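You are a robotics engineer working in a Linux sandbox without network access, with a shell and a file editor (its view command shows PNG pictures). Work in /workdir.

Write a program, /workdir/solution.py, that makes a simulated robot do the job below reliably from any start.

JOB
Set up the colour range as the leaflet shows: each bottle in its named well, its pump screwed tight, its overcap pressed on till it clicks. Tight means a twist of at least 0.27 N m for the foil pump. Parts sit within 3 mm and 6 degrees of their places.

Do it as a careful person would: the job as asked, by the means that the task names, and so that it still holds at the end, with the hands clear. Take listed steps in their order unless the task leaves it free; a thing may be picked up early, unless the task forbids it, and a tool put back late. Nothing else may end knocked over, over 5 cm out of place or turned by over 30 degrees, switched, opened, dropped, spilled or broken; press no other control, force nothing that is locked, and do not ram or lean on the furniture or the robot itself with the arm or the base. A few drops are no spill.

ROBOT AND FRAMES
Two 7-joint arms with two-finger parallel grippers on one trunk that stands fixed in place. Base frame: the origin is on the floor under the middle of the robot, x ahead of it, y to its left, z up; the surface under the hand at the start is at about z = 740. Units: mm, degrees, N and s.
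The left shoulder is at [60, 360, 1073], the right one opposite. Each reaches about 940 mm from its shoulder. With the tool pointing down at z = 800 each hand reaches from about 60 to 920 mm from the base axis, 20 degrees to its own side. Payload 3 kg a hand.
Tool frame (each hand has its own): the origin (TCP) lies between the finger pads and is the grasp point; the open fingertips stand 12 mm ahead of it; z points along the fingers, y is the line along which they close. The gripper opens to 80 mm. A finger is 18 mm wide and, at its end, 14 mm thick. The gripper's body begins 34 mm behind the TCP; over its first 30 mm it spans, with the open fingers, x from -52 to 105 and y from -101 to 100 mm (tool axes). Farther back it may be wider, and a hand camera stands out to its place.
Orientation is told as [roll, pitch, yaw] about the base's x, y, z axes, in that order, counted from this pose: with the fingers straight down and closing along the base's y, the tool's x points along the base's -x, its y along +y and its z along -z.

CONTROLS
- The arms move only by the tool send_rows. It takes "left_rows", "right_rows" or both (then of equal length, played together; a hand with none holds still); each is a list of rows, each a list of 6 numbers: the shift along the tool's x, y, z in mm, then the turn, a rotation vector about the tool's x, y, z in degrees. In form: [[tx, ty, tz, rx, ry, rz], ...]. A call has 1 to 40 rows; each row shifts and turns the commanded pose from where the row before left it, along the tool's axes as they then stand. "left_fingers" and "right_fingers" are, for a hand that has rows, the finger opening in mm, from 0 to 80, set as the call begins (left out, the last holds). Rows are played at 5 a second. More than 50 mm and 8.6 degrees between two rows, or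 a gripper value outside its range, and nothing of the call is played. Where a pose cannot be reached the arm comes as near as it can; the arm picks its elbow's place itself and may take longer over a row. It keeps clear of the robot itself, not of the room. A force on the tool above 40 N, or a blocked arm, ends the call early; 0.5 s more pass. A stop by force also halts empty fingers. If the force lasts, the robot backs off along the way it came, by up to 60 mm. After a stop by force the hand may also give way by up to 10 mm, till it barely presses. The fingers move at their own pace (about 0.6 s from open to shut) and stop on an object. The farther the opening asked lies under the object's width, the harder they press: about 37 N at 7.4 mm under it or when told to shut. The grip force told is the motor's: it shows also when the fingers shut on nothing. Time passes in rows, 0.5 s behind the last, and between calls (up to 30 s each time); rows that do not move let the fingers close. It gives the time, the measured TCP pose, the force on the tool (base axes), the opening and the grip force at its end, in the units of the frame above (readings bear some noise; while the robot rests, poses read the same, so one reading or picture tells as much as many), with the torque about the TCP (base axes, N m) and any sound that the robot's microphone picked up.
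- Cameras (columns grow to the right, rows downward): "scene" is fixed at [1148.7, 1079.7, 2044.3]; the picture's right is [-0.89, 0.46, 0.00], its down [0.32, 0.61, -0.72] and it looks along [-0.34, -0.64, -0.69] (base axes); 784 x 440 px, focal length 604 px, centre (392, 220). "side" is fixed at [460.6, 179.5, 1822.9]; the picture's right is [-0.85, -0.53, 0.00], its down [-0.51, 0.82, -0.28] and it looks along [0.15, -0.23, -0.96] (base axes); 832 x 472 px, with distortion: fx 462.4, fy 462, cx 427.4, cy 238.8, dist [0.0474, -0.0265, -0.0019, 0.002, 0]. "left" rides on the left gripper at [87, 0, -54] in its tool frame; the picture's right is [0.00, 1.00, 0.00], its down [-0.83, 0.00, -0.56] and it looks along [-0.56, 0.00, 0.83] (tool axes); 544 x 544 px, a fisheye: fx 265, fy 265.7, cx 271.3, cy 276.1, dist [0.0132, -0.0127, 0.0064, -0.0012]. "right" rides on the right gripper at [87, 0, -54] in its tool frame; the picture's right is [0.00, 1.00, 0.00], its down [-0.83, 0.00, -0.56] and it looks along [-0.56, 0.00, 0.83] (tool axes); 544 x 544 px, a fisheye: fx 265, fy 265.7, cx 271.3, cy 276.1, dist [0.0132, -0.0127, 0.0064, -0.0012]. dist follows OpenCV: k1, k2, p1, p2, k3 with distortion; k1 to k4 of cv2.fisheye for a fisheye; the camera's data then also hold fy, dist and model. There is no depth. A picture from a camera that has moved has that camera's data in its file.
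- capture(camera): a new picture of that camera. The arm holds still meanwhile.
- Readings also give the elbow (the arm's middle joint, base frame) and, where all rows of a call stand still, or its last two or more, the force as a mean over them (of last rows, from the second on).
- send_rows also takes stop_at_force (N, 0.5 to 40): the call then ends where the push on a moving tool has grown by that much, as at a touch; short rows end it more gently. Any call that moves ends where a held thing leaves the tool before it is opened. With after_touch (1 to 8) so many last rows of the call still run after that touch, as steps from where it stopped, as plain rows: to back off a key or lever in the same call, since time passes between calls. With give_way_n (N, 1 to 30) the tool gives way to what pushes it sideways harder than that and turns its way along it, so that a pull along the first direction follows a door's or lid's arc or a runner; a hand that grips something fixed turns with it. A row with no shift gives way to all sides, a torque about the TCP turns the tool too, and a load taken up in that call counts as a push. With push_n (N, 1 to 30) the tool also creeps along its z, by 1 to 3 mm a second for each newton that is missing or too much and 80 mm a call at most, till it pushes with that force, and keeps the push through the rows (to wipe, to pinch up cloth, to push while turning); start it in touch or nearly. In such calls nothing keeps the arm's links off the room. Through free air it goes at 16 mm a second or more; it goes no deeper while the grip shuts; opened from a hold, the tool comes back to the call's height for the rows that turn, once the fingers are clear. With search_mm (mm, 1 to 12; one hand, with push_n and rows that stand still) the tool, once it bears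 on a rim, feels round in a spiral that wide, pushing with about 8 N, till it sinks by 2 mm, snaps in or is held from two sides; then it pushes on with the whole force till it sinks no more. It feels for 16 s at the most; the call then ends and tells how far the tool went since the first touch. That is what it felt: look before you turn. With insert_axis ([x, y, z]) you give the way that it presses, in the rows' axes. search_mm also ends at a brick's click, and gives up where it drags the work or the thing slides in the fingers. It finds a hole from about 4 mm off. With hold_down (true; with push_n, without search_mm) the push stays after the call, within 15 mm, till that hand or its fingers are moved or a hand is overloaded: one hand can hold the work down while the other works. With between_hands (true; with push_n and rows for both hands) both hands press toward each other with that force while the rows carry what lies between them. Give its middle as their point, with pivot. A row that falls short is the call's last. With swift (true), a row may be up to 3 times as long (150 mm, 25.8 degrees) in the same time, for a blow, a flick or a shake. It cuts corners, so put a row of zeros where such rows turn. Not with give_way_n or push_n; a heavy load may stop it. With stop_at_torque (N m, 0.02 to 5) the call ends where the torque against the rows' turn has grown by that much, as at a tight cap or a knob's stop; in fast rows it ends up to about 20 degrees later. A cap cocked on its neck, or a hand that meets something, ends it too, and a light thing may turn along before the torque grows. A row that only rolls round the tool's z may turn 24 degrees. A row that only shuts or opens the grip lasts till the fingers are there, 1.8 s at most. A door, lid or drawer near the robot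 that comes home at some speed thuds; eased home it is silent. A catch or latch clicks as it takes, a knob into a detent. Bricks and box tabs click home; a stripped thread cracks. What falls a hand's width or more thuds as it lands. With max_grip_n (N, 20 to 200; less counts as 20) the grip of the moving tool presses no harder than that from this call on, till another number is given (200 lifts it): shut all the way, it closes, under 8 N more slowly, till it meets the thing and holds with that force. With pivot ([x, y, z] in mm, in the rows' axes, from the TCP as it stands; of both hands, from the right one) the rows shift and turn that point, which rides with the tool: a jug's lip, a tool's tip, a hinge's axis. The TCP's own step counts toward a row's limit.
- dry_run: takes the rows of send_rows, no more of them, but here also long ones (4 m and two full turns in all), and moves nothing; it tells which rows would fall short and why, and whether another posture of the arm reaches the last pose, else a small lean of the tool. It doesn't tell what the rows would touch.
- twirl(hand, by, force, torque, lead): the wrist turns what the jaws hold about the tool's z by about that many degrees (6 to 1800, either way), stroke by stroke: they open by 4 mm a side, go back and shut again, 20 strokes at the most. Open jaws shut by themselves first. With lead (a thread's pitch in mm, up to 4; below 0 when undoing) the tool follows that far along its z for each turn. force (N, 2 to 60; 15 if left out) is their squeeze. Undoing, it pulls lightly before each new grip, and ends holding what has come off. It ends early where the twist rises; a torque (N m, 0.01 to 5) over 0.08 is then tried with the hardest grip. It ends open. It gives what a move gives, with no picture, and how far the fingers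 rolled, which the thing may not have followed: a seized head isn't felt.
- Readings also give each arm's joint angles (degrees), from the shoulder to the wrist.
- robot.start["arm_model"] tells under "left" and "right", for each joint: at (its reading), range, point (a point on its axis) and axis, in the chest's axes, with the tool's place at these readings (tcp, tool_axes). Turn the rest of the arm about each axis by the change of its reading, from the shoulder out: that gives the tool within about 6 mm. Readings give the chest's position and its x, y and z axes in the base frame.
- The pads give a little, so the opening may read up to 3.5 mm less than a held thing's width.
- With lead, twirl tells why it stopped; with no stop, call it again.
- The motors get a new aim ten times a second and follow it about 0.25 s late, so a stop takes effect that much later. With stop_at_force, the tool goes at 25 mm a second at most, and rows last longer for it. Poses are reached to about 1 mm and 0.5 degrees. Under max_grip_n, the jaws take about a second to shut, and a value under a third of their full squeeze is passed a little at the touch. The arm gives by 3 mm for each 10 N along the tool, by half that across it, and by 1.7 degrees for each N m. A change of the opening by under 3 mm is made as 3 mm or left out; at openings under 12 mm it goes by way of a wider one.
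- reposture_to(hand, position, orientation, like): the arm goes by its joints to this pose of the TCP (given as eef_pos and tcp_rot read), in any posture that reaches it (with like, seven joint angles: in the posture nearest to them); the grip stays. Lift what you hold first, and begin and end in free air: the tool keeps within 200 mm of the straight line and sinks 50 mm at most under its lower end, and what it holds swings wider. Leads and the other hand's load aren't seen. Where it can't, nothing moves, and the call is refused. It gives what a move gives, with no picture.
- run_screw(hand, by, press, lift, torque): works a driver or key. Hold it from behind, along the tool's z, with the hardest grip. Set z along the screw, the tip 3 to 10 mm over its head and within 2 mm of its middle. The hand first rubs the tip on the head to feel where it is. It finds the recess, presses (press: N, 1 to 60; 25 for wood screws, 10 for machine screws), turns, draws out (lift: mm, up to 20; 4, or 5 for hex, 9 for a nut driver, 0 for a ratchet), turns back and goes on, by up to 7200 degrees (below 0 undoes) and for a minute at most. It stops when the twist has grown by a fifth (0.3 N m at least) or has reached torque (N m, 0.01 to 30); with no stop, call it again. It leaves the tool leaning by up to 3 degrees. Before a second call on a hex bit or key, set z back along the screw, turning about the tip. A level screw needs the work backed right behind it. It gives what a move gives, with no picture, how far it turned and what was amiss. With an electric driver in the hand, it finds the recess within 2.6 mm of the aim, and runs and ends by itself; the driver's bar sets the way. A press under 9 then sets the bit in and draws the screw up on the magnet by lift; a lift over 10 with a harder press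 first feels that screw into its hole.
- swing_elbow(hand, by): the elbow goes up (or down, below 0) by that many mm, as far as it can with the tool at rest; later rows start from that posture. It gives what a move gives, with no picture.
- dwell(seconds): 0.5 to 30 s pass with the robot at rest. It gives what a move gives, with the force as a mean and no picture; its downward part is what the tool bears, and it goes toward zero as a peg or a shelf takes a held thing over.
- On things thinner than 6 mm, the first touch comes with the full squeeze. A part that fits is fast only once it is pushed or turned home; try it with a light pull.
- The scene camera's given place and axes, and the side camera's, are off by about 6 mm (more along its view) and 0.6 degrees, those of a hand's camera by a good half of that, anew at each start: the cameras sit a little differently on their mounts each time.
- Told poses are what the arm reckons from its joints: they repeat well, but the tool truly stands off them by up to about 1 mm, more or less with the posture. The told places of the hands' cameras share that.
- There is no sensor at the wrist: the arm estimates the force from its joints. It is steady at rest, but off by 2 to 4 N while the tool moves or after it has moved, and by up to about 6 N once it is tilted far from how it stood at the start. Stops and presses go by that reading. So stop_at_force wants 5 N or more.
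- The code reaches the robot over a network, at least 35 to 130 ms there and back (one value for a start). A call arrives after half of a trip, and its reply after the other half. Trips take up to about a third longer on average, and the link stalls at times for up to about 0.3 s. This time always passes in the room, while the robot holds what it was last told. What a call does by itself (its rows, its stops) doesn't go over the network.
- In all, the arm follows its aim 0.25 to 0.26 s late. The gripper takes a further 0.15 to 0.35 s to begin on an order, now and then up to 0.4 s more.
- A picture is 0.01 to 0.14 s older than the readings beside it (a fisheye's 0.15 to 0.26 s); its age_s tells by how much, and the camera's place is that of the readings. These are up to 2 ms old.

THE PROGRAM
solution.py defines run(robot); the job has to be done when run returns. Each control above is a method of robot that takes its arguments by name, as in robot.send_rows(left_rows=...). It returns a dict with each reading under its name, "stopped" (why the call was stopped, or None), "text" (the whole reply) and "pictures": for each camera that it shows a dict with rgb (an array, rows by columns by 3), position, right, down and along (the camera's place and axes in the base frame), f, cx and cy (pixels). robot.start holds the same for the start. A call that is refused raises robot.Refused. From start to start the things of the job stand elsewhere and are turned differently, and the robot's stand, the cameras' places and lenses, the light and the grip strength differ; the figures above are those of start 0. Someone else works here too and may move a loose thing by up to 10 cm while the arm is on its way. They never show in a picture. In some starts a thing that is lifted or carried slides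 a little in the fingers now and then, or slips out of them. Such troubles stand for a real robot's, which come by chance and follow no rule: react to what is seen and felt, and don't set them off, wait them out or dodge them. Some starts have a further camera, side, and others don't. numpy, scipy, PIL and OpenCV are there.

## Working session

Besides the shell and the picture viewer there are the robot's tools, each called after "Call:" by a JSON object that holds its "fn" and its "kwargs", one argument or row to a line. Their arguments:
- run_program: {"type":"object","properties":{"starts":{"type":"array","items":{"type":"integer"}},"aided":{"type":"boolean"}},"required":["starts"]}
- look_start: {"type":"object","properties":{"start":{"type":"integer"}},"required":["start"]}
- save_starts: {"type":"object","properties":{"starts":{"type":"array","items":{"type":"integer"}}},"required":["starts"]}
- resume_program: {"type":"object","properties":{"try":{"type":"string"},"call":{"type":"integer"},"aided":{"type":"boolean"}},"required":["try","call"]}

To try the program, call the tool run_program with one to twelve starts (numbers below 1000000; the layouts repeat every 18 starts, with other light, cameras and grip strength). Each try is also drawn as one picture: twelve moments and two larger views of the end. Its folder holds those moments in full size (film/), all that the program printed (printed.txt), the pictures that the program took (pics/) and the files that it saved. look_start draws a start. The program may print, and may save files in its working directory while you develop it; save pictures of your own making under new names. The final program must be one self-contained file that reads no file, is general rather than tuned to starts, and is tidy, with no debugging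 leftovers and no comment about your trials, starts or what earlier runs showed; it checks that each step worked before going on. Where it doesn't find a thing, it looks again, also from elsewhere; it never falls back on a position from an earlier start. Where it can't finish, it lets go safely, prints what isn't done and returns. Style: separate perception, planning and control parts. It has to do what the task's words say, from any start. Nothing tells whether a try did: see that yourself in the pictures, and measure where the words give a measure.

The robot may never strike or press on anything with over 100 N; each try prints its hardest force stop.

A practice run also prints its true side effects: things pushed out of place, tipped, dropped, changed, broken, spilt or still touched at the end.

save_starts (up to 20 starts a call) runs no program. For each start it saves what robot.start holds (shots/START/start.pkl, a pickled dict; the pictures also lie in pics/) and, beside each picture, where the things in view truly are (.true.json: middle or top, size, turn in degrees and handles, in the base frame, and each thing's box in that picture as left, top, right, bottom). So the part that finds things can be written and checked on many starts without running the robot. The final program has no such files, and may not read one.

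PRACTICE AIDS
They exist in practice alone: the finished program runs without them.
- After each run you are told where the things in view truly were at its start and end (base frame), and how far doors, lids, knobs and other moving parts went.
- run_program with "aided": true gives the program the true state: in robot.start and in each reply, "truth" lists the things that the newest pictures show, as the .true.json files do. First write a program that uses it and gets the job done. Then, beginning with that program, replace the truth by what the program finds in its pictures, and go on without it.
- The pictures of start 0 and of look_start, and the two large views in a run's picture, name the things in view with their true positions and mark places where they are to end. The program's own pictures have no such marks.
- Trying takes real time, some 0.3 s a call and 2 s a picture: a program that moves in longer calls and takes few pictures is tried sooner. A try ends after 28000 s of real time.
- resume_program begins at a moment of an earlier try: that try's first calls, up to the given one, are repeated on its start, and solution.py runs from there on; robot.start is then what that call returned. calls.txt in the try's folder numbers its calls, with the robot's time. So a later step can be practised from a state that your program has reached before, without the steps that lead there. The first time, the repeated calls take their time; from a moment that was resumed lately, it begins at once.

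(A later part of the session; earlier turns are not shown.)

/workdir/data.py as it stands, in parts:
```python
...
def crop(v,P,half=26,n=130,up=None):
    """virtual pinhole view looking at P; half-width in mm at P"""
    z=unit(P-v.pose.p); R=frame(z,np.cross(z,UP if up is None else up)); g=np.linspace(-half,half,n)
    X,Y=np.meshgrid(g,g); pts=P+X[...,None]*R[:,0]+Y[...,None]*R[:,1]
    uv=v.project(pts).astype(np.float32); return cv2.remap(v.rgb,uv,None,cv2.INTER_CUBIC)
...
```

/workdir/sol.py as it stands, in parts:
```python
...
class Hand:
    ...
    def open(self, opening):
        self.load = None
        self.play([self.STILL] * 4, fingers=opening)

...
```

View /workdir/runs/028_start0/film.png

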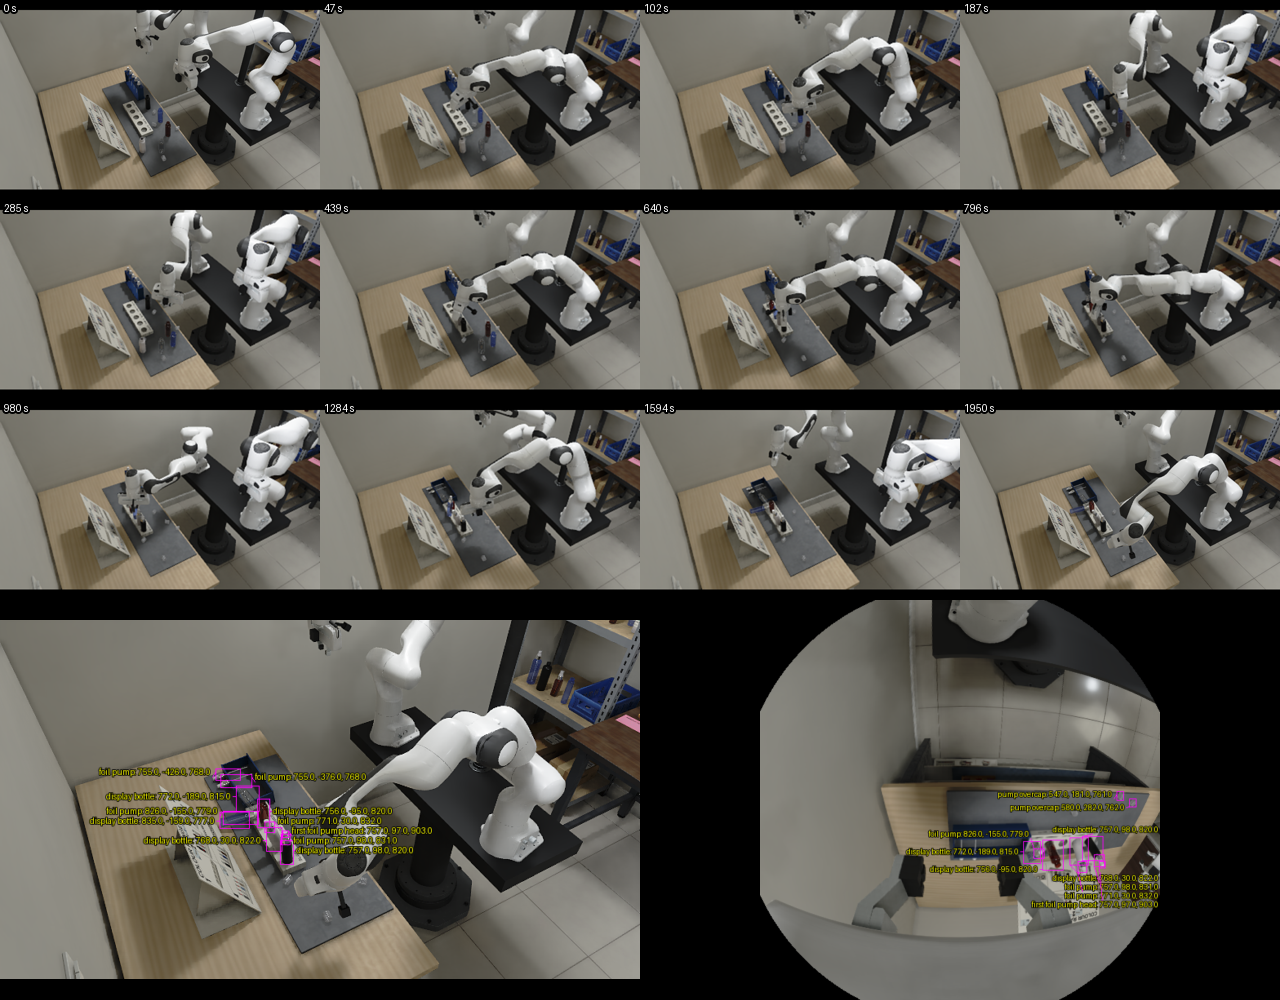

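```bash
cd /workdir/runs/028_start0 && sed -n 572,700p log.txt | sed -E "s/^ +//; s/ g [0-9.]+//; s/r \[([^]]*)\]/r\1/; s/  +/ /g; s/, /,/g" | cut -c1-250
```

```text
>> screw blue
606 r 1 t 872.4 p [756.3,-28.8,952.6] r -0. 0. 150. q7 -122 F [0.5,0.8,-0.3] Tz 0.1 w 40.6 pump [756.0,-29.0,835.0] bottle [756.0,-29.0] yaw 56.0 tilt 0 rel 86.0 
607 r 18 {'fingers': 41.0} t 876.6 p [755.3,-28.8,951.6] r 0. -0. 16. q7 4 F [2.0,-0.2,0.5] Tz 0.19 w 40.6 pump [756.0,-29.0,835.0] bottle [756.0,-29.0] yaw 56.0 tilt 0 rel 86.0 
pic 93 right
stack blue 2 moved [-1.0,1.0] q 0.23 true-err-1.3,1.5,0.5 tilt 0 yaw 56.0
610 r 4 t 879.3 p [754.5,-28.0,907.9] r 0. -0. 16. q7 4 F [2.2,1.2,1.8] Tz 0.15 w 40.6 pump [756.0,-29.0,835.0] bottle [756.0,-29.0] yaw 56.0 tilt 0 rel 86.0 
611 r 6 {'force': 7.0} t 881.1 p [754.4,-27.5,887.8] r 0. -0. 16. q7 4 F [1.5,1.1,-0.6] Tz 0.21 w 40.6 pump [756.0,-29.0,835.0] bottle [756.0,-29.0] yaw 56.0 tilt 0 rel 86.0 
612 r 4 {'n': 20.0,'fingers': 0.0} t 883.5 p [754.3,-27.6,888.0] r 0. -0. 16. q7 4 F [1.8,0.8,-0.6] Tz 0.22 w 26.4 pump [756.0,-28.0,835.0] bottle [756.0,-28.0] yaw 56.0 tilt 0 rel 86.0 
613 r 4 {'n': 200.0,'fingers': 0.0} t 884.8 p [754.3,-27.6,888.0] r 0. -0. 16. q7 4 F [1.8,0.8,-0.6] Tz 0.23 w 26.0 pump [756.0,-28.0,835.0] bottle [756.0,-28.0] yaw 56.0 tilt 0 rel 86.0 
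614 r 4 t 886.2 p [755.7,-28.0,887.6] r 0. -0. 16. q7 4 F [-0.8,0.3,12.6] Tz 0.19 w 26.0 pump [757.0,-29.0,835.0] bottle [756.0,-29.0] yaw 56.0 tilt 0 rel 86.0 
615 r 4 t 887.6 p [756.9,-28.4,887.2] r 0. -0. 16. q7 4 F [-3.1,-0.6,25.6] Tz 0.2 w 26.0 pump [758.0,-29.0,835.0] bottle [757.0,-29.0] yaw 56.0 tilt 1 rel 86.0 
616 r 2 t 888.5 p [756.1,-28.7,887.4] r 0. -1. 16. q7 4 F [-1.4,0.6,29.7] Tz 0.13 w 26.0 pump [757.0,-29.0,835.0] bottle [757.0,-29.0] yaw 56.0 tilt 0 rel 86.0 
617 r 2 t 889.5 p [755.8,-28.8,887.3] r 0. -1. 16. q7 4 F [-1.0,0.8,30.6] Tz 0.12 w 26.0 pump [757.0,-29.0,835.0] bottle [757.0,-29.0] yaw 56.0 tilt 0 rel 86.0 
618 r 7 t 891.5 p [755.8,-29.1,886.6] r 1. -0. -84. q7 98 F [-0.6,2.1,30.0] Tz 0.1 w 26.0 pump [756.0,-30.0,834.0] bottle [756.0,-30.0] yaw 55.0 tilt 1 rel 184.0 
619 r 7 t 892.9 p [756.1,-30.0,886.8] r -0. 1. -110. q7 119 F [-0.2,2.0,5.5] Tz 0.08 w 26.0 pump [756.0,-31.0,834.0] bottle [756.0,-30.0] yaw 56.0 tilt 2 rel 212.0 ['right hand out of reach,approached as far as the arm can: row 3 (row 3: joint 7 at i
620 r 1 t 893.7 p [756.2,-30.7,886.9] r 0. 0. -111. q7 119 F [0.4,1.7,2.0] Tz 0.12 w 26.0 pump [756.0,-32.0,834.0] bottle [756.0,-31.0] yaw 55.0 tilt 1 rel 212.0 
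621 r 4 {'fingers': 41.0} t 895.4 p [756.3,-30.4,885.8] r 0. 0. -111. q7 119 F [0.8,1.2,0.3] Tz 0.15 w 40.9 pump [757.0,-30.0,834.0] bottle [757.0,-30.0] yaw 55.0 tilt 0 rel 212.0 
622 r 10 t 898.0 p [756.1,-30.5,885.8] r-0. -0. 90. q7 -71 F [1.6,2.1,-1.1] Tz 0.15 w 40.9 pump [757.0,-30.0,834.0] bottle [757.0,-30.0] yaw 55.0 tilt 0 rel 212.0 
623 r 10 t 900.6 p [755.5,-30.1,887.3] r-0. -0. 16. q7 -2 F [0.7,2.8,1.7] Tz 0.12 w 40.9 pump [757.0,-30.0,834.0] bottle [757.0,-30.0] yaw 55.0 tilt 0 rel 212.0 
624 r 2 {'force': 7.0} t 901.5 p [755.6,-29.9,885.0] r-0. -0. 16. q7 -2 F [0.5,2.6,0.7] Tz 0.05 w 40.9 pump [757.0,-30.0,834.0] bottle [757.0,-30.0] yaw 55.0 tilt 0 rel 212.0 
625 r 4 {'n': 20.0,'fingers': 0.0} t 903.7 p [755.5,-29.8,885.1] r-0. -0. 16. q7 -2 F [0.4,2.7,0.8] Tz 0.06 w 27.0 pump [757.0,-31.0,834.0] bottle [757.0,-31.0] yaw 55.0 tilt 0 rel 212.0 
626 r 4 {'n': 200.0,'fingers': 0.0} t 905.1 p [755.5,-29.8,885.1] r-0. -0. 16. q7 -2 F [0.4,2.7,0.7] Tz 0.07 w 27.0 pump [757.0,-31.0,834.0] bottle [757.0,-31.0] yaw 55.0 tilt 0 rel 212.0 
627 r 4 t 906.5 p [755.7,-29.3,884.7] r-0. -0. 16. q7 -2 F [-0.6,1.6,13.0] Tz 0.04 w 27.0 pump [757.0,-30.0,834.0] bottle [757.0,-30.0] yaw 55.0 tilt 0 rel 212.0 
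628 r 4 t 907.8 p [756.2,-29.0,884.4] r 0. -1. 16. q7 -2 F [-1.9,2.5,26.4] Tz 0.03 w 27.0 pump [757.0,-30.0,834.0] bottle [757.0,-30.0] yaw 55.0 tilt 0 rel 211.0 
629 r 2 t 908.8 p [756.6,-28.7,884.5] r 0. -1. 16. q7 -2 F [-2.0,2.2,32.7] Tz 0.02 w 27.0 pump [758.0,-29.0,834.0] bottle [757.0,-30.0] yaw 55.0 tilt 1 rel 211.0 
630 r 7 t 910.8 p [756.4,-28.3,883.3] r 1. -0. -84. q7 94 F [-0.5,0.3,30.3] Tz 0.18 w 27.0 pump [757.0,-30.0,833.0] bottle [757.0,-30.0] yaw 54.0 tilt 1 rel 310.0 
631 r 2 t 911.8 p [756.1,-28.9,883.2] r 1. 0. -84. q7 93 F [2.0,0.9,31.0] Tz 0.17 w 27.0 pump [756.0,-31.0,833.0] bottle [757.0,-31.0] yaw 54.0 tilt 1 rel 310.0 
632 r 2 t 912.7 p [755.9,-29.0,883.1] r 1. 0. -84. q7 93 F [2.0,1.1,32.5] Tz 0.15 w 27.0 pump [756.0,-31.0,833.0] bottle [756.0,-31.0] yaw 54.0 tilt 1 rel 310.0 
633 r 7 t 914.0 p [756.2,-31.8,881.6] r 0. 1. -114. q7 119 F [0.3,4.3,3.9] Tz -0.02 w 26.7 pump [756.0,-33.0,833.0] bottle [756.0,-32.0] yaw 54.0 tilt 2 rel 338.0 ['right hand out of reach,approached as far as the arm can: row 3 (row 3: joint 7 at it
634 r 1 t 914.8 p [755.8,-30.3,881.4] r 0. 0. -114. q7 118 F [3.2,3.7,2.0] Tz 0.01 w 26.7 pump [755.0,-32.0,833.0] bottle [755.0,-32.0] yaw 54.0 tilt 1 rel 338.0 
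635 r 4 {'fingers': 41.0} t 916.6 p [755.2,-30.0,881.2] r 0. 0. -114. q7 118 F [2.4,4.2,1.3] Tz 0.05 w 40.6 pump [759.0,-34.0,834.0] bottle [758.0,-33.0] yaw 54.0 tilt 4 rel 338.0 
636 r 10 t 919.1 p [755.7,-30.6,882.7] r 0. 0. 86. q7 -76 F [1.5,1.9,3.0] Tz 0.23 w 40.6 pump [752.0,-30.0,835.0] bottle [753.0,-30.0] yaw 71.0 tilt 4 rel 154.0 
637 r 10 t 921.8 p [755.1,-30.0,884.8] r-0. 0. 16. q7 -8 F [1.5,2.4,-0.4] Tz 0.21 w 40.6 pump [755.0,-26.0,837.0] bottle [755.0,-27.0] yaw 23.0 tilt 3 rel 177.0 
638 r 2 {'force': 7.0} t 922.8 p [755.5,-30.2,883.3] r 0. 0. 16. q7 -8 F [1.3,2.0,-0.2] Tz 0.21 w 40.6 pump [755.0,-26.0,835.0] bottle [756.0,-27.0] yaw 23.0 tilt 3 rel 177.0 
639 r 4 {'n': 20.0,'fingers': 0.0} t 925.0 p [754.8,-30.0,883.1] r 0. 0. 16. q7 -8 F [-0.3,3.1,-0.7] Tz 0.26 w 26.7 pump [756.0,-31.0,835.0] bottle [756.0,-31.0] yaw 23.0 tilt 0 rel 177.0 
640 r 4 {'n': 200.0,'fingers': 0.0} t 926.3 p [754.8,-29.7,883.1] r-0. 0. 16. q7 -8 F [0.8,3.1,-0.6] Tz 0.31 w 26.7 pump [756.0,-31.0,835.0] bottle [756.0,-31.0] yaw 23.0 tilt 0 rel 177.0 
641 r 4 t 927.7 p [755.2,-29.5,882.6] r 0. 0. 16. q7 -8 F [-0.6,2.4,10.8] Tz 0.25 w 26.7 pump [757.0,-30.0,834.0] bottle [757.0,-30.0] yaw 23.0 tilt 0 rel 177.0 
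642 r 4 t 929.1 p [756.5,-29.1,882.6] r 0. -0. 16. q7 -8 F [-2.0,2.3,25.4] Tz 0.21 w 26.7 pump [757.0,-30.0,834.0] bottle [757.0,-30.0] yaw 23.0 tilt 1 rel 177.0 
643 r 2 t 930.0 p [756.2,-29.3,882.5] r 0. -0. 16. q7 -8 F [-2.0,2.7,29.7] Tz 0.22 w 26.7 pump [757.0,-30.0,834.0] bottle [757.0,-30.0] yaw 23.0 tilt 1 rel 177.0 
644 r 2 t 931.0 p [755.5,-29.0,882.3] r 0. -1. 16. q7 -8 F [-0.8,2.3,31.0] Tz 0.21 w 26.7 pump [757.0,-30.0,834.0] bottle [757.0,-30.0] yaw 23.0 tilt 0 rel 177.0 
645 r 7 t 933.0 p [756.5,-28.8,881.4] r 1. 0. -84. q7 89 F [-1.6,3.0,31.7] Tz 0.2 w 26.7 pump [757.0,-31.0,833.0] bottle [757.0,-31.0] yaw 22.0 tilt 0 rel 276.0 
646 r 7 t 934.4 p [757.7,-31.6,881.7] r 0. 1. -117. q7 118 F [0.4,3.6,4.0] Tz 0.06 w 26.7 pump [757.0,-33.0,834.0] bottle [757.0,-32.0] yaw 23.0 tilt 2 rel 309.0 ['right hand out of reach,approached as far as the arm can: row 3 (row 3: joint 7 at its
647 r 1 t 935.4 p [756.3,-30.3,881.4] r 0. 0. -117. q7 118 F [3.1,2.3,1.7] Tz 0.0 w 26.4 pump [755.0,-32.0,834.0] bottle [755.0,-31.0] yaw 23.0 tilt 1 rel 310.0 
648 r 4 {'fingers': 41.0} t 937.4 p [754.9,-29.5,881.5] r 0. 0. -117. q7 118 F [1.1,3.5,-0.2] Tz -0.03 w 40.6 pump [758.0,-33.0,834.0] bottle [758.0,-33.0] yaw 23.0 tilt 3 rel 310.0 
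649 r 10 t 940.0 p [754.7,-29.7,882.7] r 0. 0. 83. q7 -81 F [2.2,2.2,3.8] Tz 0.12 w 40.3 pump [752.0,-29.0,835.0] bottle [753.0,-29.0] yaw 60.0 tilt 4 rel 146.0 
650 r 9 t 942.4 p [754.8,-29.8,883.4] r-0. 0. 16. q7 -13 F [-0.4,1.1,-1.3] Tz 0.06 w 40.6 pump [755.0,-26.0,836.0] bottle [755.0,-27.0] yaw 13.0 tilt 3 rel 167.0 
651 r 2 {'force': 7.0} t 943.3 p [754.9,-29.9,882.7] r-0. 0. 16. q7 -14 F [-0.3,0.8,0.4] Tz 0.06 w 40.6 pump [755.0,-26.0,835.0] bottle [755.0,-27.0] yaw 13.0 tilt 3 rel 167.0 
652 r 4 {'n': 20.0,'fingers': 0.0} t 945.5 p [755.0,-29.3,882.7] r 0. 0. 16. q7 -14 F [-1.0,1.6,0.8] Tz 0.06 w 26.7 pump [757.0,-30.0,835.0] bottle [757.0,-30.0] yaw 13.0 tilt 0 rel 167.0 
653 r 4 {'n': 200.0,'fingers': 0.0} t 946.9 p [754.9,-29.5,882.7] r 0. 0. 16. q7 -14 F [1.1,1.3,0.6] Tz 0.09 w 26.7 pump [757.0,-30.0,835.0] bottle [757.0,-30.0] yaw 14.0 tilt 0 rel 168.0 
654 r 4 t 948.2 p [756.0,-29.3,882.5] r 0. 0. 16. q7 -14 F [-1.9,1.1,15.1] Tz 0.09 w 26.7 pump [757.0,-30.0,834.0] bottle [757.0,-30.0] yaw 14.0 tilt 1 rel 168.0 
655 r 4 t 949.6 p [756.5,-29.2,882.3] r 0. -0. 16. q7 -14 F [-3.4,1.7,29.5] Tz 0.06 w 26.7 pump [758.0,-30.0,834.0] bottle [757.0,-30.0] yaw 14.0 tilt 1 rel 168.0 
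656 r 2 t 950.6 p [755.8,-29.2,882.3] r 0. -0. 16. q7 -14 F [-1.1,1.8,32.7] Tz 0.08 w 26.7 pump [757.0,-30.0,834.0] bottle [757.0,-30.0] yaw 14.0 tilt 0 rel 168.0 
657 r 8 {'torque': 0.3} t 953.6 p [755.8,-29.4,881.9] r 1. -0. -24. q7 26 F [-0.1,3.6,31.5] Tz 0.22 w 26.7 pump [757.0,-31.0,834.0] bottle [757.0,-31.0] yaw 11.0 tilt 0 rel 204.0 
658 r 6 t 955.4 p [756.2,-29.5,881.1] r 1. 0. -104. q7 106 F [2.1,1.4,32.1] Tz 0.19 w 26.7 pump [756.0,-32.0,833.0] bottle [757.0,-31.0] yaw 10.0 tilt 1 rel 283.0 
659 r 6 t 956.3 p [756.1,-29.7,881.0] r 1. 0. -117. q7 119 F [2.3,1.5,30.9] Tz 0.33 w 26.7 pump [756.0,-32.0,833.0] bottle [756.0,-32.0] yaw 9.0 tilt 1 rel 296.0 ['right hand out of reach,approached as far as the arm can: row 2 (row 2: joint 7 at its
660 r 3 t 957.5 p [755.3,-29.9,881.8] r 0. 0. -117. q7 118 F [4.0,1.1,1.2] Tz 0.33 w 26.7 pump [755.0,-32.0,834.0] bottle [755.0,-32.0] yaw 11.0 tilt 1 rel 298.0 
661 r 1 t 958.3 p [754.7,-29.5,881.9] r 0. 0. -117. q7 118 F [4.9,0.5,-1.3] Tz 0.32 w 26.7 pump [754.0,-31.0,834.0] bottle [755.0,-31.0] yaw 11.0 tilt 1 rel 298.0 
662 r 4 {'fingers': 41.0} t 960.0 p [754.0,-28.6,882.0] r -0. 0. -117. q7 119 F [1.3,0.4,-2.5] Tz 0.3 w 40.6 pump [758.0,-33.0,834.0] bottle [757.0,-33.0] yaw 11.0 tilt 3 rel 298.0 
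663 r 10 t 962.7 p [754.0,-28.7,881.8] r 0. 0. 83. q7 -81 F [1.5,-0.3,0.3] Tz 0.08 w 40.6 pump [751.0,-28.0,834.0] bottle [752.0,-29.0] yaw -164.0 tilt 4 rel 283.0 
664 r 6 t 964.5 p [754.6,-28.3,884.1] r-0. 0. 38. q7 -36 F [0.1,0.9,-0.6] Tz 0.06 w 40.6 pump [753.0,-26.0,837.0] bottle [754.0,-27.0] yaw 152.0 tilt 4 rel 283.0 
665 r 2 {'force': 7.0} t 965.5 p [754.5,-28.3,883.2] r-0. 0. 39. q7 -37 F [0.2,1.8,-0.8] Tz 0.11 w 40.6 pump [753.0,-26.0,836.0] bottle [754.0,-27.0] yaw 152.0 tilt 4 rel 283.0 
666 r 4 {'n': 20.0,'fingers': 0.0} t 967.6 p [754.8,-28.5,882.8] r-0. 0. 39. q7 -36 F [-1.3,2.4,0.0] Tz 0.06 w 26.7 pump [757.0,-29.0,835.0] bottle [757.0,-29.0] yaw 152.0 tilt 1 rel 283.0 
667 r 4 {'n': 200.0,'fingers': 0.0} t 969.0 p [754.8,-28.5,882.8] r-0. 0. 39. q7 -36 F [-0.7,2.2,-0.1] Tz 0.08 w 26.7 pump [756.0,-29.0,835.0] bottle [757.0,-29.0] yaw 152.0 tilt 1 rel 283.0 
668 r 4 t 970.4 p [755.2,-28.9,881.6] r 0. 0. 39. q7 -37 F [-2.0,1.9,11.5] Tz 0.14 w 26.7 pump [757.0,-30.0,833.0] bottle [757.0,-30.0] yaw 152.0 tilt 1 rel 283.0 
669 r 4 t 971.7 p [755.6,-28.6,881.4] r 0. 0. 39. q7 -37 F [-4.6,0.6,26.2] Tz 0.06 w 26.4 pump [757.0,-29.0,833.0] bottle [757.0,-29.0] yaw 152.0 tilt 1 rel 283.0 
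670 r 2 t 972.7 p [755.9,-29.1,881.3] r 0. 0. 39. q7 -37 F [-5.6,1.0,31.0] Tz 0.04 w 26.4 pump [757.0,-29.0,833.0] bottle [757.0,-30.0] yaw 152.0 tilt 1 rel 283.0 
671 r 8 {'torque': 0.3} t 975.7 p [756.2,-28.2,880.7] r 0. -0. -1. q7 3 F [-1.9,2.6,32.6] Tz 0.11 w 26.4 pump [758.0,-30.0,833.0] bottle [758.0,-30.0] yaw 150.0 tilt 1 rel 321.0 
672 r 6 t 977.4 p [756.8,-28.8,880.3] r 1. 0. -81. q7 83 F [0.6,2.7,28.2] Tz 0.06 w 26.4 pump [757.0,-31.0,832.0] bottle [757.0,-31.0] yaw 148.0 tilt 0 rel 39.0 
673 r 2 t 978.4 p [756.4,-29.3,880.3] r 1. 0. -81. q7 82 F [1.8,3.2,31.8] Tz 0.03 w 26.4 pump [757.0,-31.0,832.0] bottle [757.0,-31.0] yaw 148.0 tilt 1 rel 38.0 
674 r 6 t 979.6 p [756.2,-30.0,879.9] r 1. 1. -118. q7 118 F [2.9,3.4,31.7] Tz 0.24 w 26.4 pump [756.0,-32.0,832.0] bottle [756.0,-32.0] yaw 148.0 tilt 1 rel 75.0 ['right hand out of reach,approached as far as the arm can: row 3 (row 3: joint 7 at it
675 r 4 t 981.0 p [755.1,-30.4,880.4] r 1. 1. -118. q7 118 F [5.2,4.1,-0.3] Tz 0.18 w 26.4 pump [755.0,-32.0,832.0] bottle [755.0,-32.0] yaw 149.0 tilt 1 rel 76.0 
676 r 1 t 981.8 p [754.1,-29.1,880.9] r 1. 0. -118. q7 119 F [7.1,1.7,-1.4] Tz 0.1 w 26.4 pump [754.0,-31.0,833.0] bottle [754.0,-31.0] yaw 149.0 tilt 1 rel 76.0 
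677 r 4 {'fingers': 41.0} t 984.0 p [754.2,-29.2,880.6] r 1. 1. -118. q7 118 F [1.2,1.8,-0.7] Tz 0.19 w 40.6 pump [758.0,-33.0,833.0] bottle [758.0,-33.0] yaw 149.0 tilt 3 rel 76.0 
678 r 10 t 986.8 p [753.3,-29.9,880.6] r 0. 0. 82. q7 -81 F [1.4,-1.8,-2.3] Tz 0.13 w 40.0 pump [751.0,-29.0,834.0] bottle [752.0,-29.0] yaw -18.0 tilt 5 rel 69.0 
679 r 7 t 988.8 p [753.6,-28.7,884.9] r 0. 0. 33. q7 -31 F [1.9,2.3,-1.0] Tz 0.11 w 40.3 pump [753.0,-26.0,838.0] bottle [754.0,-27.0] yaw -67.0 tilt 4 rel 69.0 
680 r 2 {'force': 7.0} t 989.7 p [754.9,-29.5,882.9] r 0. 1. 34. q7 -31 F [2.4,2.5,-2.2] Tz 0.08 w 40.6 pump [754.0,-26.0,835.0] bottle [754.0,-27.0] yaw -67.0 tilt 4 rel 69.0 
681 r 4 {'n': 20.0,'fingers': 0.0} t 991.9 p [754.8,-29.1,882.7] r 0. 0. 34. q7 -31 F [2.2,2.7,-2.0] Tz 0.06 w 26.4 pump [756.0,-30.0,835.0] bottle [756.0,-30.0] yaw -67.0 tilt 1 rel 69.0 
682 r 4 {'n': 200.0,'fingers': 0.0} t 993.3 p [754.8,-29.1,882.7] r 0. 0. 34. q7 -31 F [2.2,2.7,-2.0] Tz 0.06 w 26.4 pump [756.0,-30.0,834.0] bottle [756.0,-30.0] yaw -67.0 tilt 1 rel 69.0 
683 r 4 t 994.9 p [755.0,-28.6,880.2] r 0. 0. 34. q7 -31 F [0.6,1.3,8.6] Tz 0.14 w 26.4 pump [757.0,-30.0,832.0] bottle [756.0,-30.0] yaw -67.0 tilt 1 rel 69.0 
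684 r 4 t 996.2 p [755.7,-28.7,880.0] r 0. 0. 34. q7 -31 F [-1.8,1.2,23.9] Tz 0.15 w 26.4 pump [757.0,-30.0,832.0] bottle [757.0,-30.0] yaw -67.0 tilt 1 rel 69.0 
685 r 2 t 997.2 p [755.7,-29.0,879.9] r 0. 0. 34. q7 -31 F [-2.4,2.2,28.7] Tz 0.15 w 26.4 pump [757.0,-30.0,832.0] bottle [757.0,-30.0] yaw -67.0 tilt 1 rel 69.0 
686 r 8 {'torque': 0.3} t 999.4 p [756.0,-28.2,879.4] r 0. 0. -6. q7 8 F [-3.1,0.0,28.3] Tz 0.15 w 26.4 pump [758.0,-30.0,831.0] bottle [757.0,-30.0] yaw -68.0 tilt 1 rel 107.0 
687 r 2 t 1000.4 p [756.0,-28.7,879.6] r 1. 0. -6. q7 8 F [-2.5,2.1,27.8] Tz 0.14 w 26.4 pump [757.0,-30.0,831.0] bottle [757.0,-30.0] yaw -68.0 tilt 0 rel 107.0 
688 r 2 t 1001.3 p [755.7,-29.1,879.6] r 1. -0. -6. q7 8 F [-3.1,2.2,31.2] Tz 0.17 w 26.4 pump [757.0,-31.0,831.0] bottle [757.0,-30.0] yaw -68.0 tilt 0 rel 107.0 
689 r 6 t 1003.1 p [756.6,-29.6,878.7] r 1. 0. -86. q7 88 F [4.5,1.3,30.8] Tz 0.2 w 26.4 pump [757.0,-32.0,831.0] bottle [757.0,-32.0] yaw -69.0 tilt 1 rel 186.0 
690 r 6 t 1004.3 p [756.8,-29.9,878.4] r 1. 0. -118. q7 119 F [2.4,1.2,32.7] Tz 0.14 w 26.4 pump [756.0,-32.0,830.0] bottle [756.0,-32.0] yaw -70.0 tilt 1 rel 217.0 ['right hand out of reach,approached as far as the arm can: row 3 (row 3: joint 7 at 
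691 r 4 t 1005.7 p [755.6,-30.2,879.2] r 0. 0. -117. q7 118 F [5.3,2.4,1.9] Tz 0.17 w 26.4 pump [755.0,-32.0,831.0] bottle [755.0,-32.0] yaw -69.0 tilt 1 rel 218.0 
692 r 1 t 1006.5 p [754.1,-29.5,880.3] r 0. 1. -118. q7 118 F [6.6,0.8,1.1] Tz 0.12 w 26.4 pump [754.0,-31.0,832.0] bottle [754.0,-31.0] yaw -69.0 tilt 1 rel 218.0 
693 r 4 {'fingers': 41.0} t 1008.6 p [754.4,-29.4,880.1] r 0. 1. -118. q7 118 F [0.4,1.5,0.7] Tz 0.13 w 41.5 pump [758.0,-33.0,833.0] bottle [758.0,-33.0] yaw -69.0 tilt 3 rel 218.0 
694 r 10 t 1011.2 p [752.7,-29.4,880.1] r 0. 0. 83. q7 -81 F [4.9,0.4,-3.8] Tz 0.06 w 40.6 pump [750.0,-29.0,833.0] bottle [751.0,-29.0] yaw 124.0 tilt 5 rel 210.0 
695 r 7 t 1013.2 p [753.0,-28.5,884.7] r 0. 0. 34. q7 -33 F [2.9,0.8,-3.3] Tz 0.29 w 41.2 pump [752.0,-26.0,838.0] bottle [753.0,-27.0] yaw 76.0 tilt 4 rel 211.0 
696 r 2 {'force': 7.0} t 1014.2 p [753.6,-28.5,882.6] r 0. 0. 35. q7 -33 F [3.0,1.5,-2.6] Tz 0.28 w 41.5 pump [753.0,-26.0,836.0] bottle [753.0,-27.0] yaw 76.0 tilt 4 rel 211.0 
697 r 4 {'n': 20.0,'fingers': 0.0} t 1016.3 p [753.7,-28.4,883.1] r 0. 0. 35. q7 -33 F [2.1,0.7,-0.2] Tz 0.18 w 26.4 pump [756.0,-30.0,835.0] bottle [756.0,-30.0] yaw 76.0 tilt 1 rel 210.0 
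698 r 4 {'n': 200.0,'fingers': 0.0} t 1017.9 p [753.7,-28.4,883.0] r 0. 0. 35. q7 -33 F [2.1,0.7,-0.2] Tz 0.18 w 26.4 pump [756.0,-30.0,835.0] bottle [756.0,-30.0] yaw 76.0 tilt 1 rel 210.0 
699 r 4 t 1019.3 p [754.7,-28.6,879.0] r 0. 0. 35. q7 -33 F [1.3,0.2,9.5] Tz 0.23 w 26.4 pump [756.0,-30.0,831.0] bottle [756.0,-30.0] yaw 76.0 tilt 1 rel 210.0 
700 r 4 t 1020.9 p [755.7,-28.6,878.6] r 1. 0. 35. q7 -32 F [-0.7,1.2,24.6] Tz 0.26 w 26.4 pump [757.0,-30.0,831.0] bottle [757.0,-30.0] yaw 76.0 tilt 1 rel 210.0 
701 r 2 t 1021.8 p [755.5,-28.8,878.6] r 1. 0. 35. q7 -33 F [-0.4,1.4,29.1] Tz 0.22 w 26.4 pump [757.0,-30.0,831.0] bottle [757.0,-30.0] yaw 76.0 tilt 1 rel 210.0 
702 r 2 t 1022.8 p [755.2,-29.1,878.5] r 1. -0. 35. q7 -33 F [-0.2,2.1,32.3] Tz 0.2 w 26.4 pump [757.0,-30.0,831.0] bottle [757.0,-30.0] yaw 76.0 tilt 1 rel 210.0 
703 r 8 {'torque': 0.3} t 1025.0 p [755.5,-28.4,878.2] r 1. -0. -5. q7 6 F [1.3,4.5,28.2] Tz 0.2 w 26.4 pump [757.0,-30.0,830.0] bottle [757.0,-30.0] yaw 74.0 tilt 0 rel 248.0 
704 r 2 t 1025.9 p [755.9,-28.9,878.2] r 1. 0. -5. q7 6 F [0.3,4.9,30.8] Tz 0.22 w 26.4 pump [758.0,-31.0,830.0] bottle [758.0,-30.0] yaw 74.0 tilt 0 rel 248.0 
705 r 6 t 1027.9 p [757.3,-29.6,878.1] r 1. 1. -85. q7 86 F [3.0,3.5,30.8] Tz 0.19 w 26.4 pump [757.0,-32.0,830.0] bottle [757.0,-31.0] yaw 12.0 tilt 1 rel 266.0 
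706 r 2 t 1028.9 p [756.2,-29.7,878.1] r 1. 0. -85. q7 86 F [3.6,3.4,33.1] Tz 0.16 w 26.4 pump [757.0,-32.0,830.0] bottle [757.0,-32.0] yaw 12.0 tilt 1 rel 266.0 
707 r 6 t 1030.1 p [756.4,-30.4,878.1] r 1. 1. -118. q7 118 F [6.4,3.9,31.9] Tz 0.24 w 26.4 pump [756.0,-32.0,830.0] bottle [756.0,-32.0] yaw -20.0 tilt 1 rel 267.0 ['right hand out of reach,approached as far as the arm can: row 3 (row 3: joint 7 at 
708 r 4 t 1031.5 p [754.9,-30.8,879.0] r 0. 1. -118. q7 118 F [8.7,4.7,-0.7] Tz 0.28 w 26.4 pump [755.0,-32.0,831.0] bottle [755.0,-32.0] yaw -21.0 tilt 1 rel 266.0 
709 r 1 t 1032.2 p [753.7,-29.3,879.4] r 1. 1. -118. q7 118 F [8.8,3.0,-0.9] Tz 0.26 w 26.4 pump [754.0,-31.0,831.0] bottle [754.0,-31.0] yaw -21.0 tilt 1 rel 266.0 
710 r 4 {'fingers': 41.0} t 1034.5 p [753.7,-29.4,879.4] r 1. 1. -118. q7 118 F [2.4,1.1,-1.6] Tz 0.31 w 41.2 pump [758.0,-34.0,832.0] bottle [758.0,-33.0] yaw -21.0 tilt 3 rel 266.0 
711 r 10 t 1037.1 p [752.6,-29.7,879.9] r-0. 0. 83. q7 -81 F [4.4,0.0,-1.0] Tz 0.13 w 40.6 pump [750.0,-29.0,833.0] bottle [751.0,-29.0] yaw 180.0 tilt 5 rel 266.0 
712 r 7 t 1039.1 p [753.1,-28.2,884.9] r 0. 0. 34. q7 -32 F [3.4,0.9,-2.6] Tz 0.1 w 40.9 pump [753.0,-26.0,838.0] bottle [753.0,-27.0] yaw 131.0 tilt 5 rel 266.0 
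713 r 2 {'force': 7.0} t 1040.1 p [753.8,-28.8,882.9] r 0. 0. 34. q7 -32 F [3.5,0.6,-1.9] Tz 0.08 w 41.2 pump [753.0,-26.0,836.0] bottle [753.0,-27.0] yaw 132.0 tilt 4 rel 267.0 
714 r 4 {'n': 20.0,'fingers': 0.0} t 1042.2 p [753.4,-28.7,882.8] r 0. 0. 34. q7 -32 F [1.8,0.4,-0.8] Tz 0.1 w 26.4 pump [755.0,-30.0,835.0] bottle [755.0,-30.0] yaw 132.0 tilt 1 rel 267.0 
715 r 4 {'n': 200.0,'fingers': 0.0} t 1043.6 p [753.5,-28.7,882.7] r 0. 0. 34. q7 -32 F [1.7,0.3,-0.8] Tz 0.08 w 26.4 pump [755.0,-30.0,835.0] bottle [755.0,-30.0] yaw 132.0 tilt 1 rel 267.0 
716 r 4 t 1045.0 p [754.4,-28.6,878.6] r 1. 0. 34. q7 -32 F [-0.1,-1.0,7.0] Tz 0.18 w 26.4 pump [756.0,-30.0,831.0] bottle [756.0,-30.0] yaw 132.0 tilt 1 rel 266.0 
717 r 4 t 1046.4 p [755.2,-29.3,878.0] r 1. 0. 34. q7 -32 F [-1.0,-1.1,21.6] Tz 0.14 w 26.4 pump [757.0,-30.0,830.0] bottle [757.0,-30.0] yaw 132.0 tilt 1 rel 266.0 
718 r 3 t 1047.5 p [755.6,-28.9,877.9] r 1. 0. 34. q7 -32 F [-2.7,-1.7,30.0] Tz 0.13 w 26.4 pump [757.0,-30.0,830.0] bottle [757.0,-30.0] yaw 132.0 tilt 1 rel 266.0 
719 r 8 {'torque': 0.3} t 1048.8 p [755.5,-28.1,878.5] r 1. 0. 25. q7 -22 F [-2.1,-0.3,4.9] Tz 0.08 w 26.4 pump [757.0,-29.0,831.0] bottle [757.0,-29.0] yaw 122.0 tilt 1 rel 266.0 ['stopped in row 3 (right hand): the torque grew by the amount asked; 
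720 r 4 t 1050.2 p [755.9,-28.4,878.2] r 1. 0. 25. q7 -22 F [-3.3,-0.2,19.6] Tz 0.09 w 26.4 pump [757.0,-29.0,830.0] bottle [757.0,-29.0] yaw 122.0 tilt 1 rel 266.0 
721 r 3 t 1051.4 p [756.0,-28.5,878.0] r 1. 0. 25. q7 -23 F [-4.6,-0.3,30.1] Tz 0.12 w 26.4 pump [758.0,-29.0,830.0] bottle [757.0,-29.0] yaw 122.0 tilt 1 rel 266.0 
722 r 5 t 1053.0 p [756.6,-27.6,878.1] r 1. 1. -15. q7 17 F [-2.6,2.6,26.8] Tz 0.17 w 26.4 pump [758.0,-29.0,830.0] bottle [757.0,-29.0] yaw 82.0 tilt 1 rel 266.0 
723 r 2 t 1054.0 p [756.1,-28.0,878.3] r 1. 0. -15. q7 17 F [-0.1,4.9,30.3] Tz 0.09 w 26.4 pump [757.0,-30.0,830.0] bottle [757.0,-30.0] yaw 82.0 tilt 1 rel 266.0 
724 r 5 t 1055.5 p [757.1,-28.6,878.1] r 1. 1. -55. q7 56 F [2.3,4.5,29.7] Tz 0.13 w 26.4 pump [758.0,-31.0,830.0] bottle [757.0,-31.0] yaw 43.0 tilt 1 rel 267.0 
725 r 3 t 1056.7 p [755.9,-29.9,878.6] r 1. 1. -55. q7 56 F [3.6,2.9,4.4] Tz 0.12 w 26.4 pump [756.0,-32.0,831.0] bottle [756.0,-32.0] yaw 42.0 tilt 1 rel 266.0 
726 r 1 t 1057.5 p [755.9,-28.3,878.7] r 0. 0. -55. q7 57 F [0.8,1.6,3.7] Tz 0.13 w 26.4 pump [756.0,-31.0,831.0] bottle [756.0,-31.0] yaw 43.0 tilt 1 rel 267.0 
727 r 4 {'fingers': 41.0} t 1059.1 p [755.6,-28.6,878.5] r 0. 0. -55. q7 57 F [0.8,1.0,3.5] Tz 0.1 w 41.2 pump [760.0,-29.0,831.0] bottle [759.0,-29.0] yaw 42.0 tilt 4 rel 266.0 
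728 r 4 t 1060.4 p [755.6,-29.1,922.7] r 0. 0. -55. q7 58 F [1.1,2.3,2.1] Tz -0.04 w 41.2 pump [761.0,-28.0,875.0] bottle [761.0,-28.0] yaw 42.0 tilt 2 rel 266.0 
pic 94 right
stack blue 2 moved [-1.8,-0.3] q -0.02 true-err-7.6,-1.8,-44.5 tilt 2 yaw 42.0
!! the pump is not where it was; trying anew
> fit_pump amber
732 r 1 t 1063.1 p [755.7,-28.6,935.2] r 0. 0. -55. q7 58 F [1.6,-0.1,-0.1] Tz -0.03 w 41.2 
```

```bash
cd /workdir && python -c "
from PIL import Image
a=Image.open('runs/028_start0/v094.png').crop((130,200,410,480)).resize((840,840),Image.LANCZOS); b=Image.open('runs/028_start0/v093.png').crop((130,200,410,480)).resize((840,840),Image.LANCZOS)
s=Image.new('RGB',(1680,840)); s.paste(b,(0,0)); s.paste(a,(840,0)); s.save('v/stuck.png')"
cd runs/028_start4 && grep -nE "^>|!!|falls" log.txt | cut -c1-150 | sed -n 1,70p
```

```text
1:> survey
52:> stand_bottle black
53:>> pick T(black bottle@[525.0, 3.7, 812.5]ax[0.0, 0.0, 1.0] -> [655.1, 98.8, 820.5] left phi 0 cost 0.1)
65:>> insert black
75:>> let_stand black
80:> stand_bottle white
81:>> pick T(white bottle@[564.2, 473.6, 758.7]ax[-0.0, 1.0, 0.0] -> [654.9, 34.8, 820.5] left phi 60 cost 1.9)
94:>> insert white
103:>> let_stand white
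108:> stand_bottle blue
109:>> pick T(blue bottle@[492.3, 92.5, 812.5]ax[0.0, 0.0, 1.0] -> [654.8, -29.2, 820.5] right phi 0 cost 0.1)
123:>> insert blue
132:>> let_stand blue
137:> stand_bottle amber
138:>> pick T(amber bottle@[566.0, 118.6, 812.5]ax[0.0, 0.0, 1.0] -> [654.7, -93.2, 820.5] right phi 0 cost 0.1)
151:>> insert amber
160:>> let_stand amber
165:> stand_bottle clear
166:>> pick T(clear bottle@[457.7, 194.4, 812.5]ax[0.0, 0.0, 1.0] -> [654.6, -157.2, 820.5] right phi 0 cost 0.3)
179:>> insert clear
188:>> let_stand clear
193:> fit_pump black
194:>> pick T(pump@[536.6, -224.5, 887.0]ax[0.0, 0.0, 1.0] -> [654.5, 97.4, 893.5] left phi 0 cost 3.3)
208:>> insert black
219:>>> work_in black
223:>> let_stand black
228:>> screw black
299:> fit_pump white
300:>> pick T(pump@[536.8, -274.9, 887.0]ax[0.0, 0.0, 1.0] -> [654.9, 34.5, 893.5] right phi 0 cost 3.5)
314:>> insert white
325:>>> work_in white
326:>> let_stand white
331:>> screw white
335:!! no route for the right arm; trying anew
336:> fit_pump blue
337:>> pick T(pump@[536.7, -324.9, 887.0]ax[0.0, 0.0, 1.0] -> [655.6, -29.0, 893.5] right phi 0 cost 3.4)
349:>> insert blue
360:>>> work_in blue
365:>> let_stand blue
370:>> screw blue
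374:!! no route for the right arm; trying anew
375:> fit_pump amber
376:>> pick T(pump@[536.8, -424.9, 887.0]ax[0.0, 0.0, 1.0] -> [655.2, -93.4, 893.5] right phi 0 cost 3.3)
388:>> insert amber
398:>>> work_in amber
399:>> let_stand amber
404:>> screw amber
484:> fit_pump clear
485:>> pick T(pump@[536.9, -374.9, 887.0]ax[0.0, 0.0, 1.0] -> [655.8, -156.7, 893.5] right phi 0 cost 3.3)
498:>> insert clear
509:>>> work_in clear
518:>> let_stand clear
523:>> screw clear
605:> fit_pump white
606:>> screw white
610:!! no route for the right arm; trying anew
611:> fit_pump blue
612:>> screw blue
746:!! the pump at the blue well does not come tight; trying anew
747:> fit_pump white
748:>> screw white
751:!! the right arm did not get through: None; trying anew
752:> fit_pump blue
753:>> screw blue
757:!! the pump is not where it was; trying anew
758:> fit_pump white
759:>> screw white
763:!! the pump is not where it was; trying anew
764:> fit_pump blue
837:>> lay_aside pump@[821.7, -173.5, 753.5]ax[0.11, -0.99, 0.0] pump@[653.8, -28.9, 893.5]ax[0.0, 0.0, 1.0]
```

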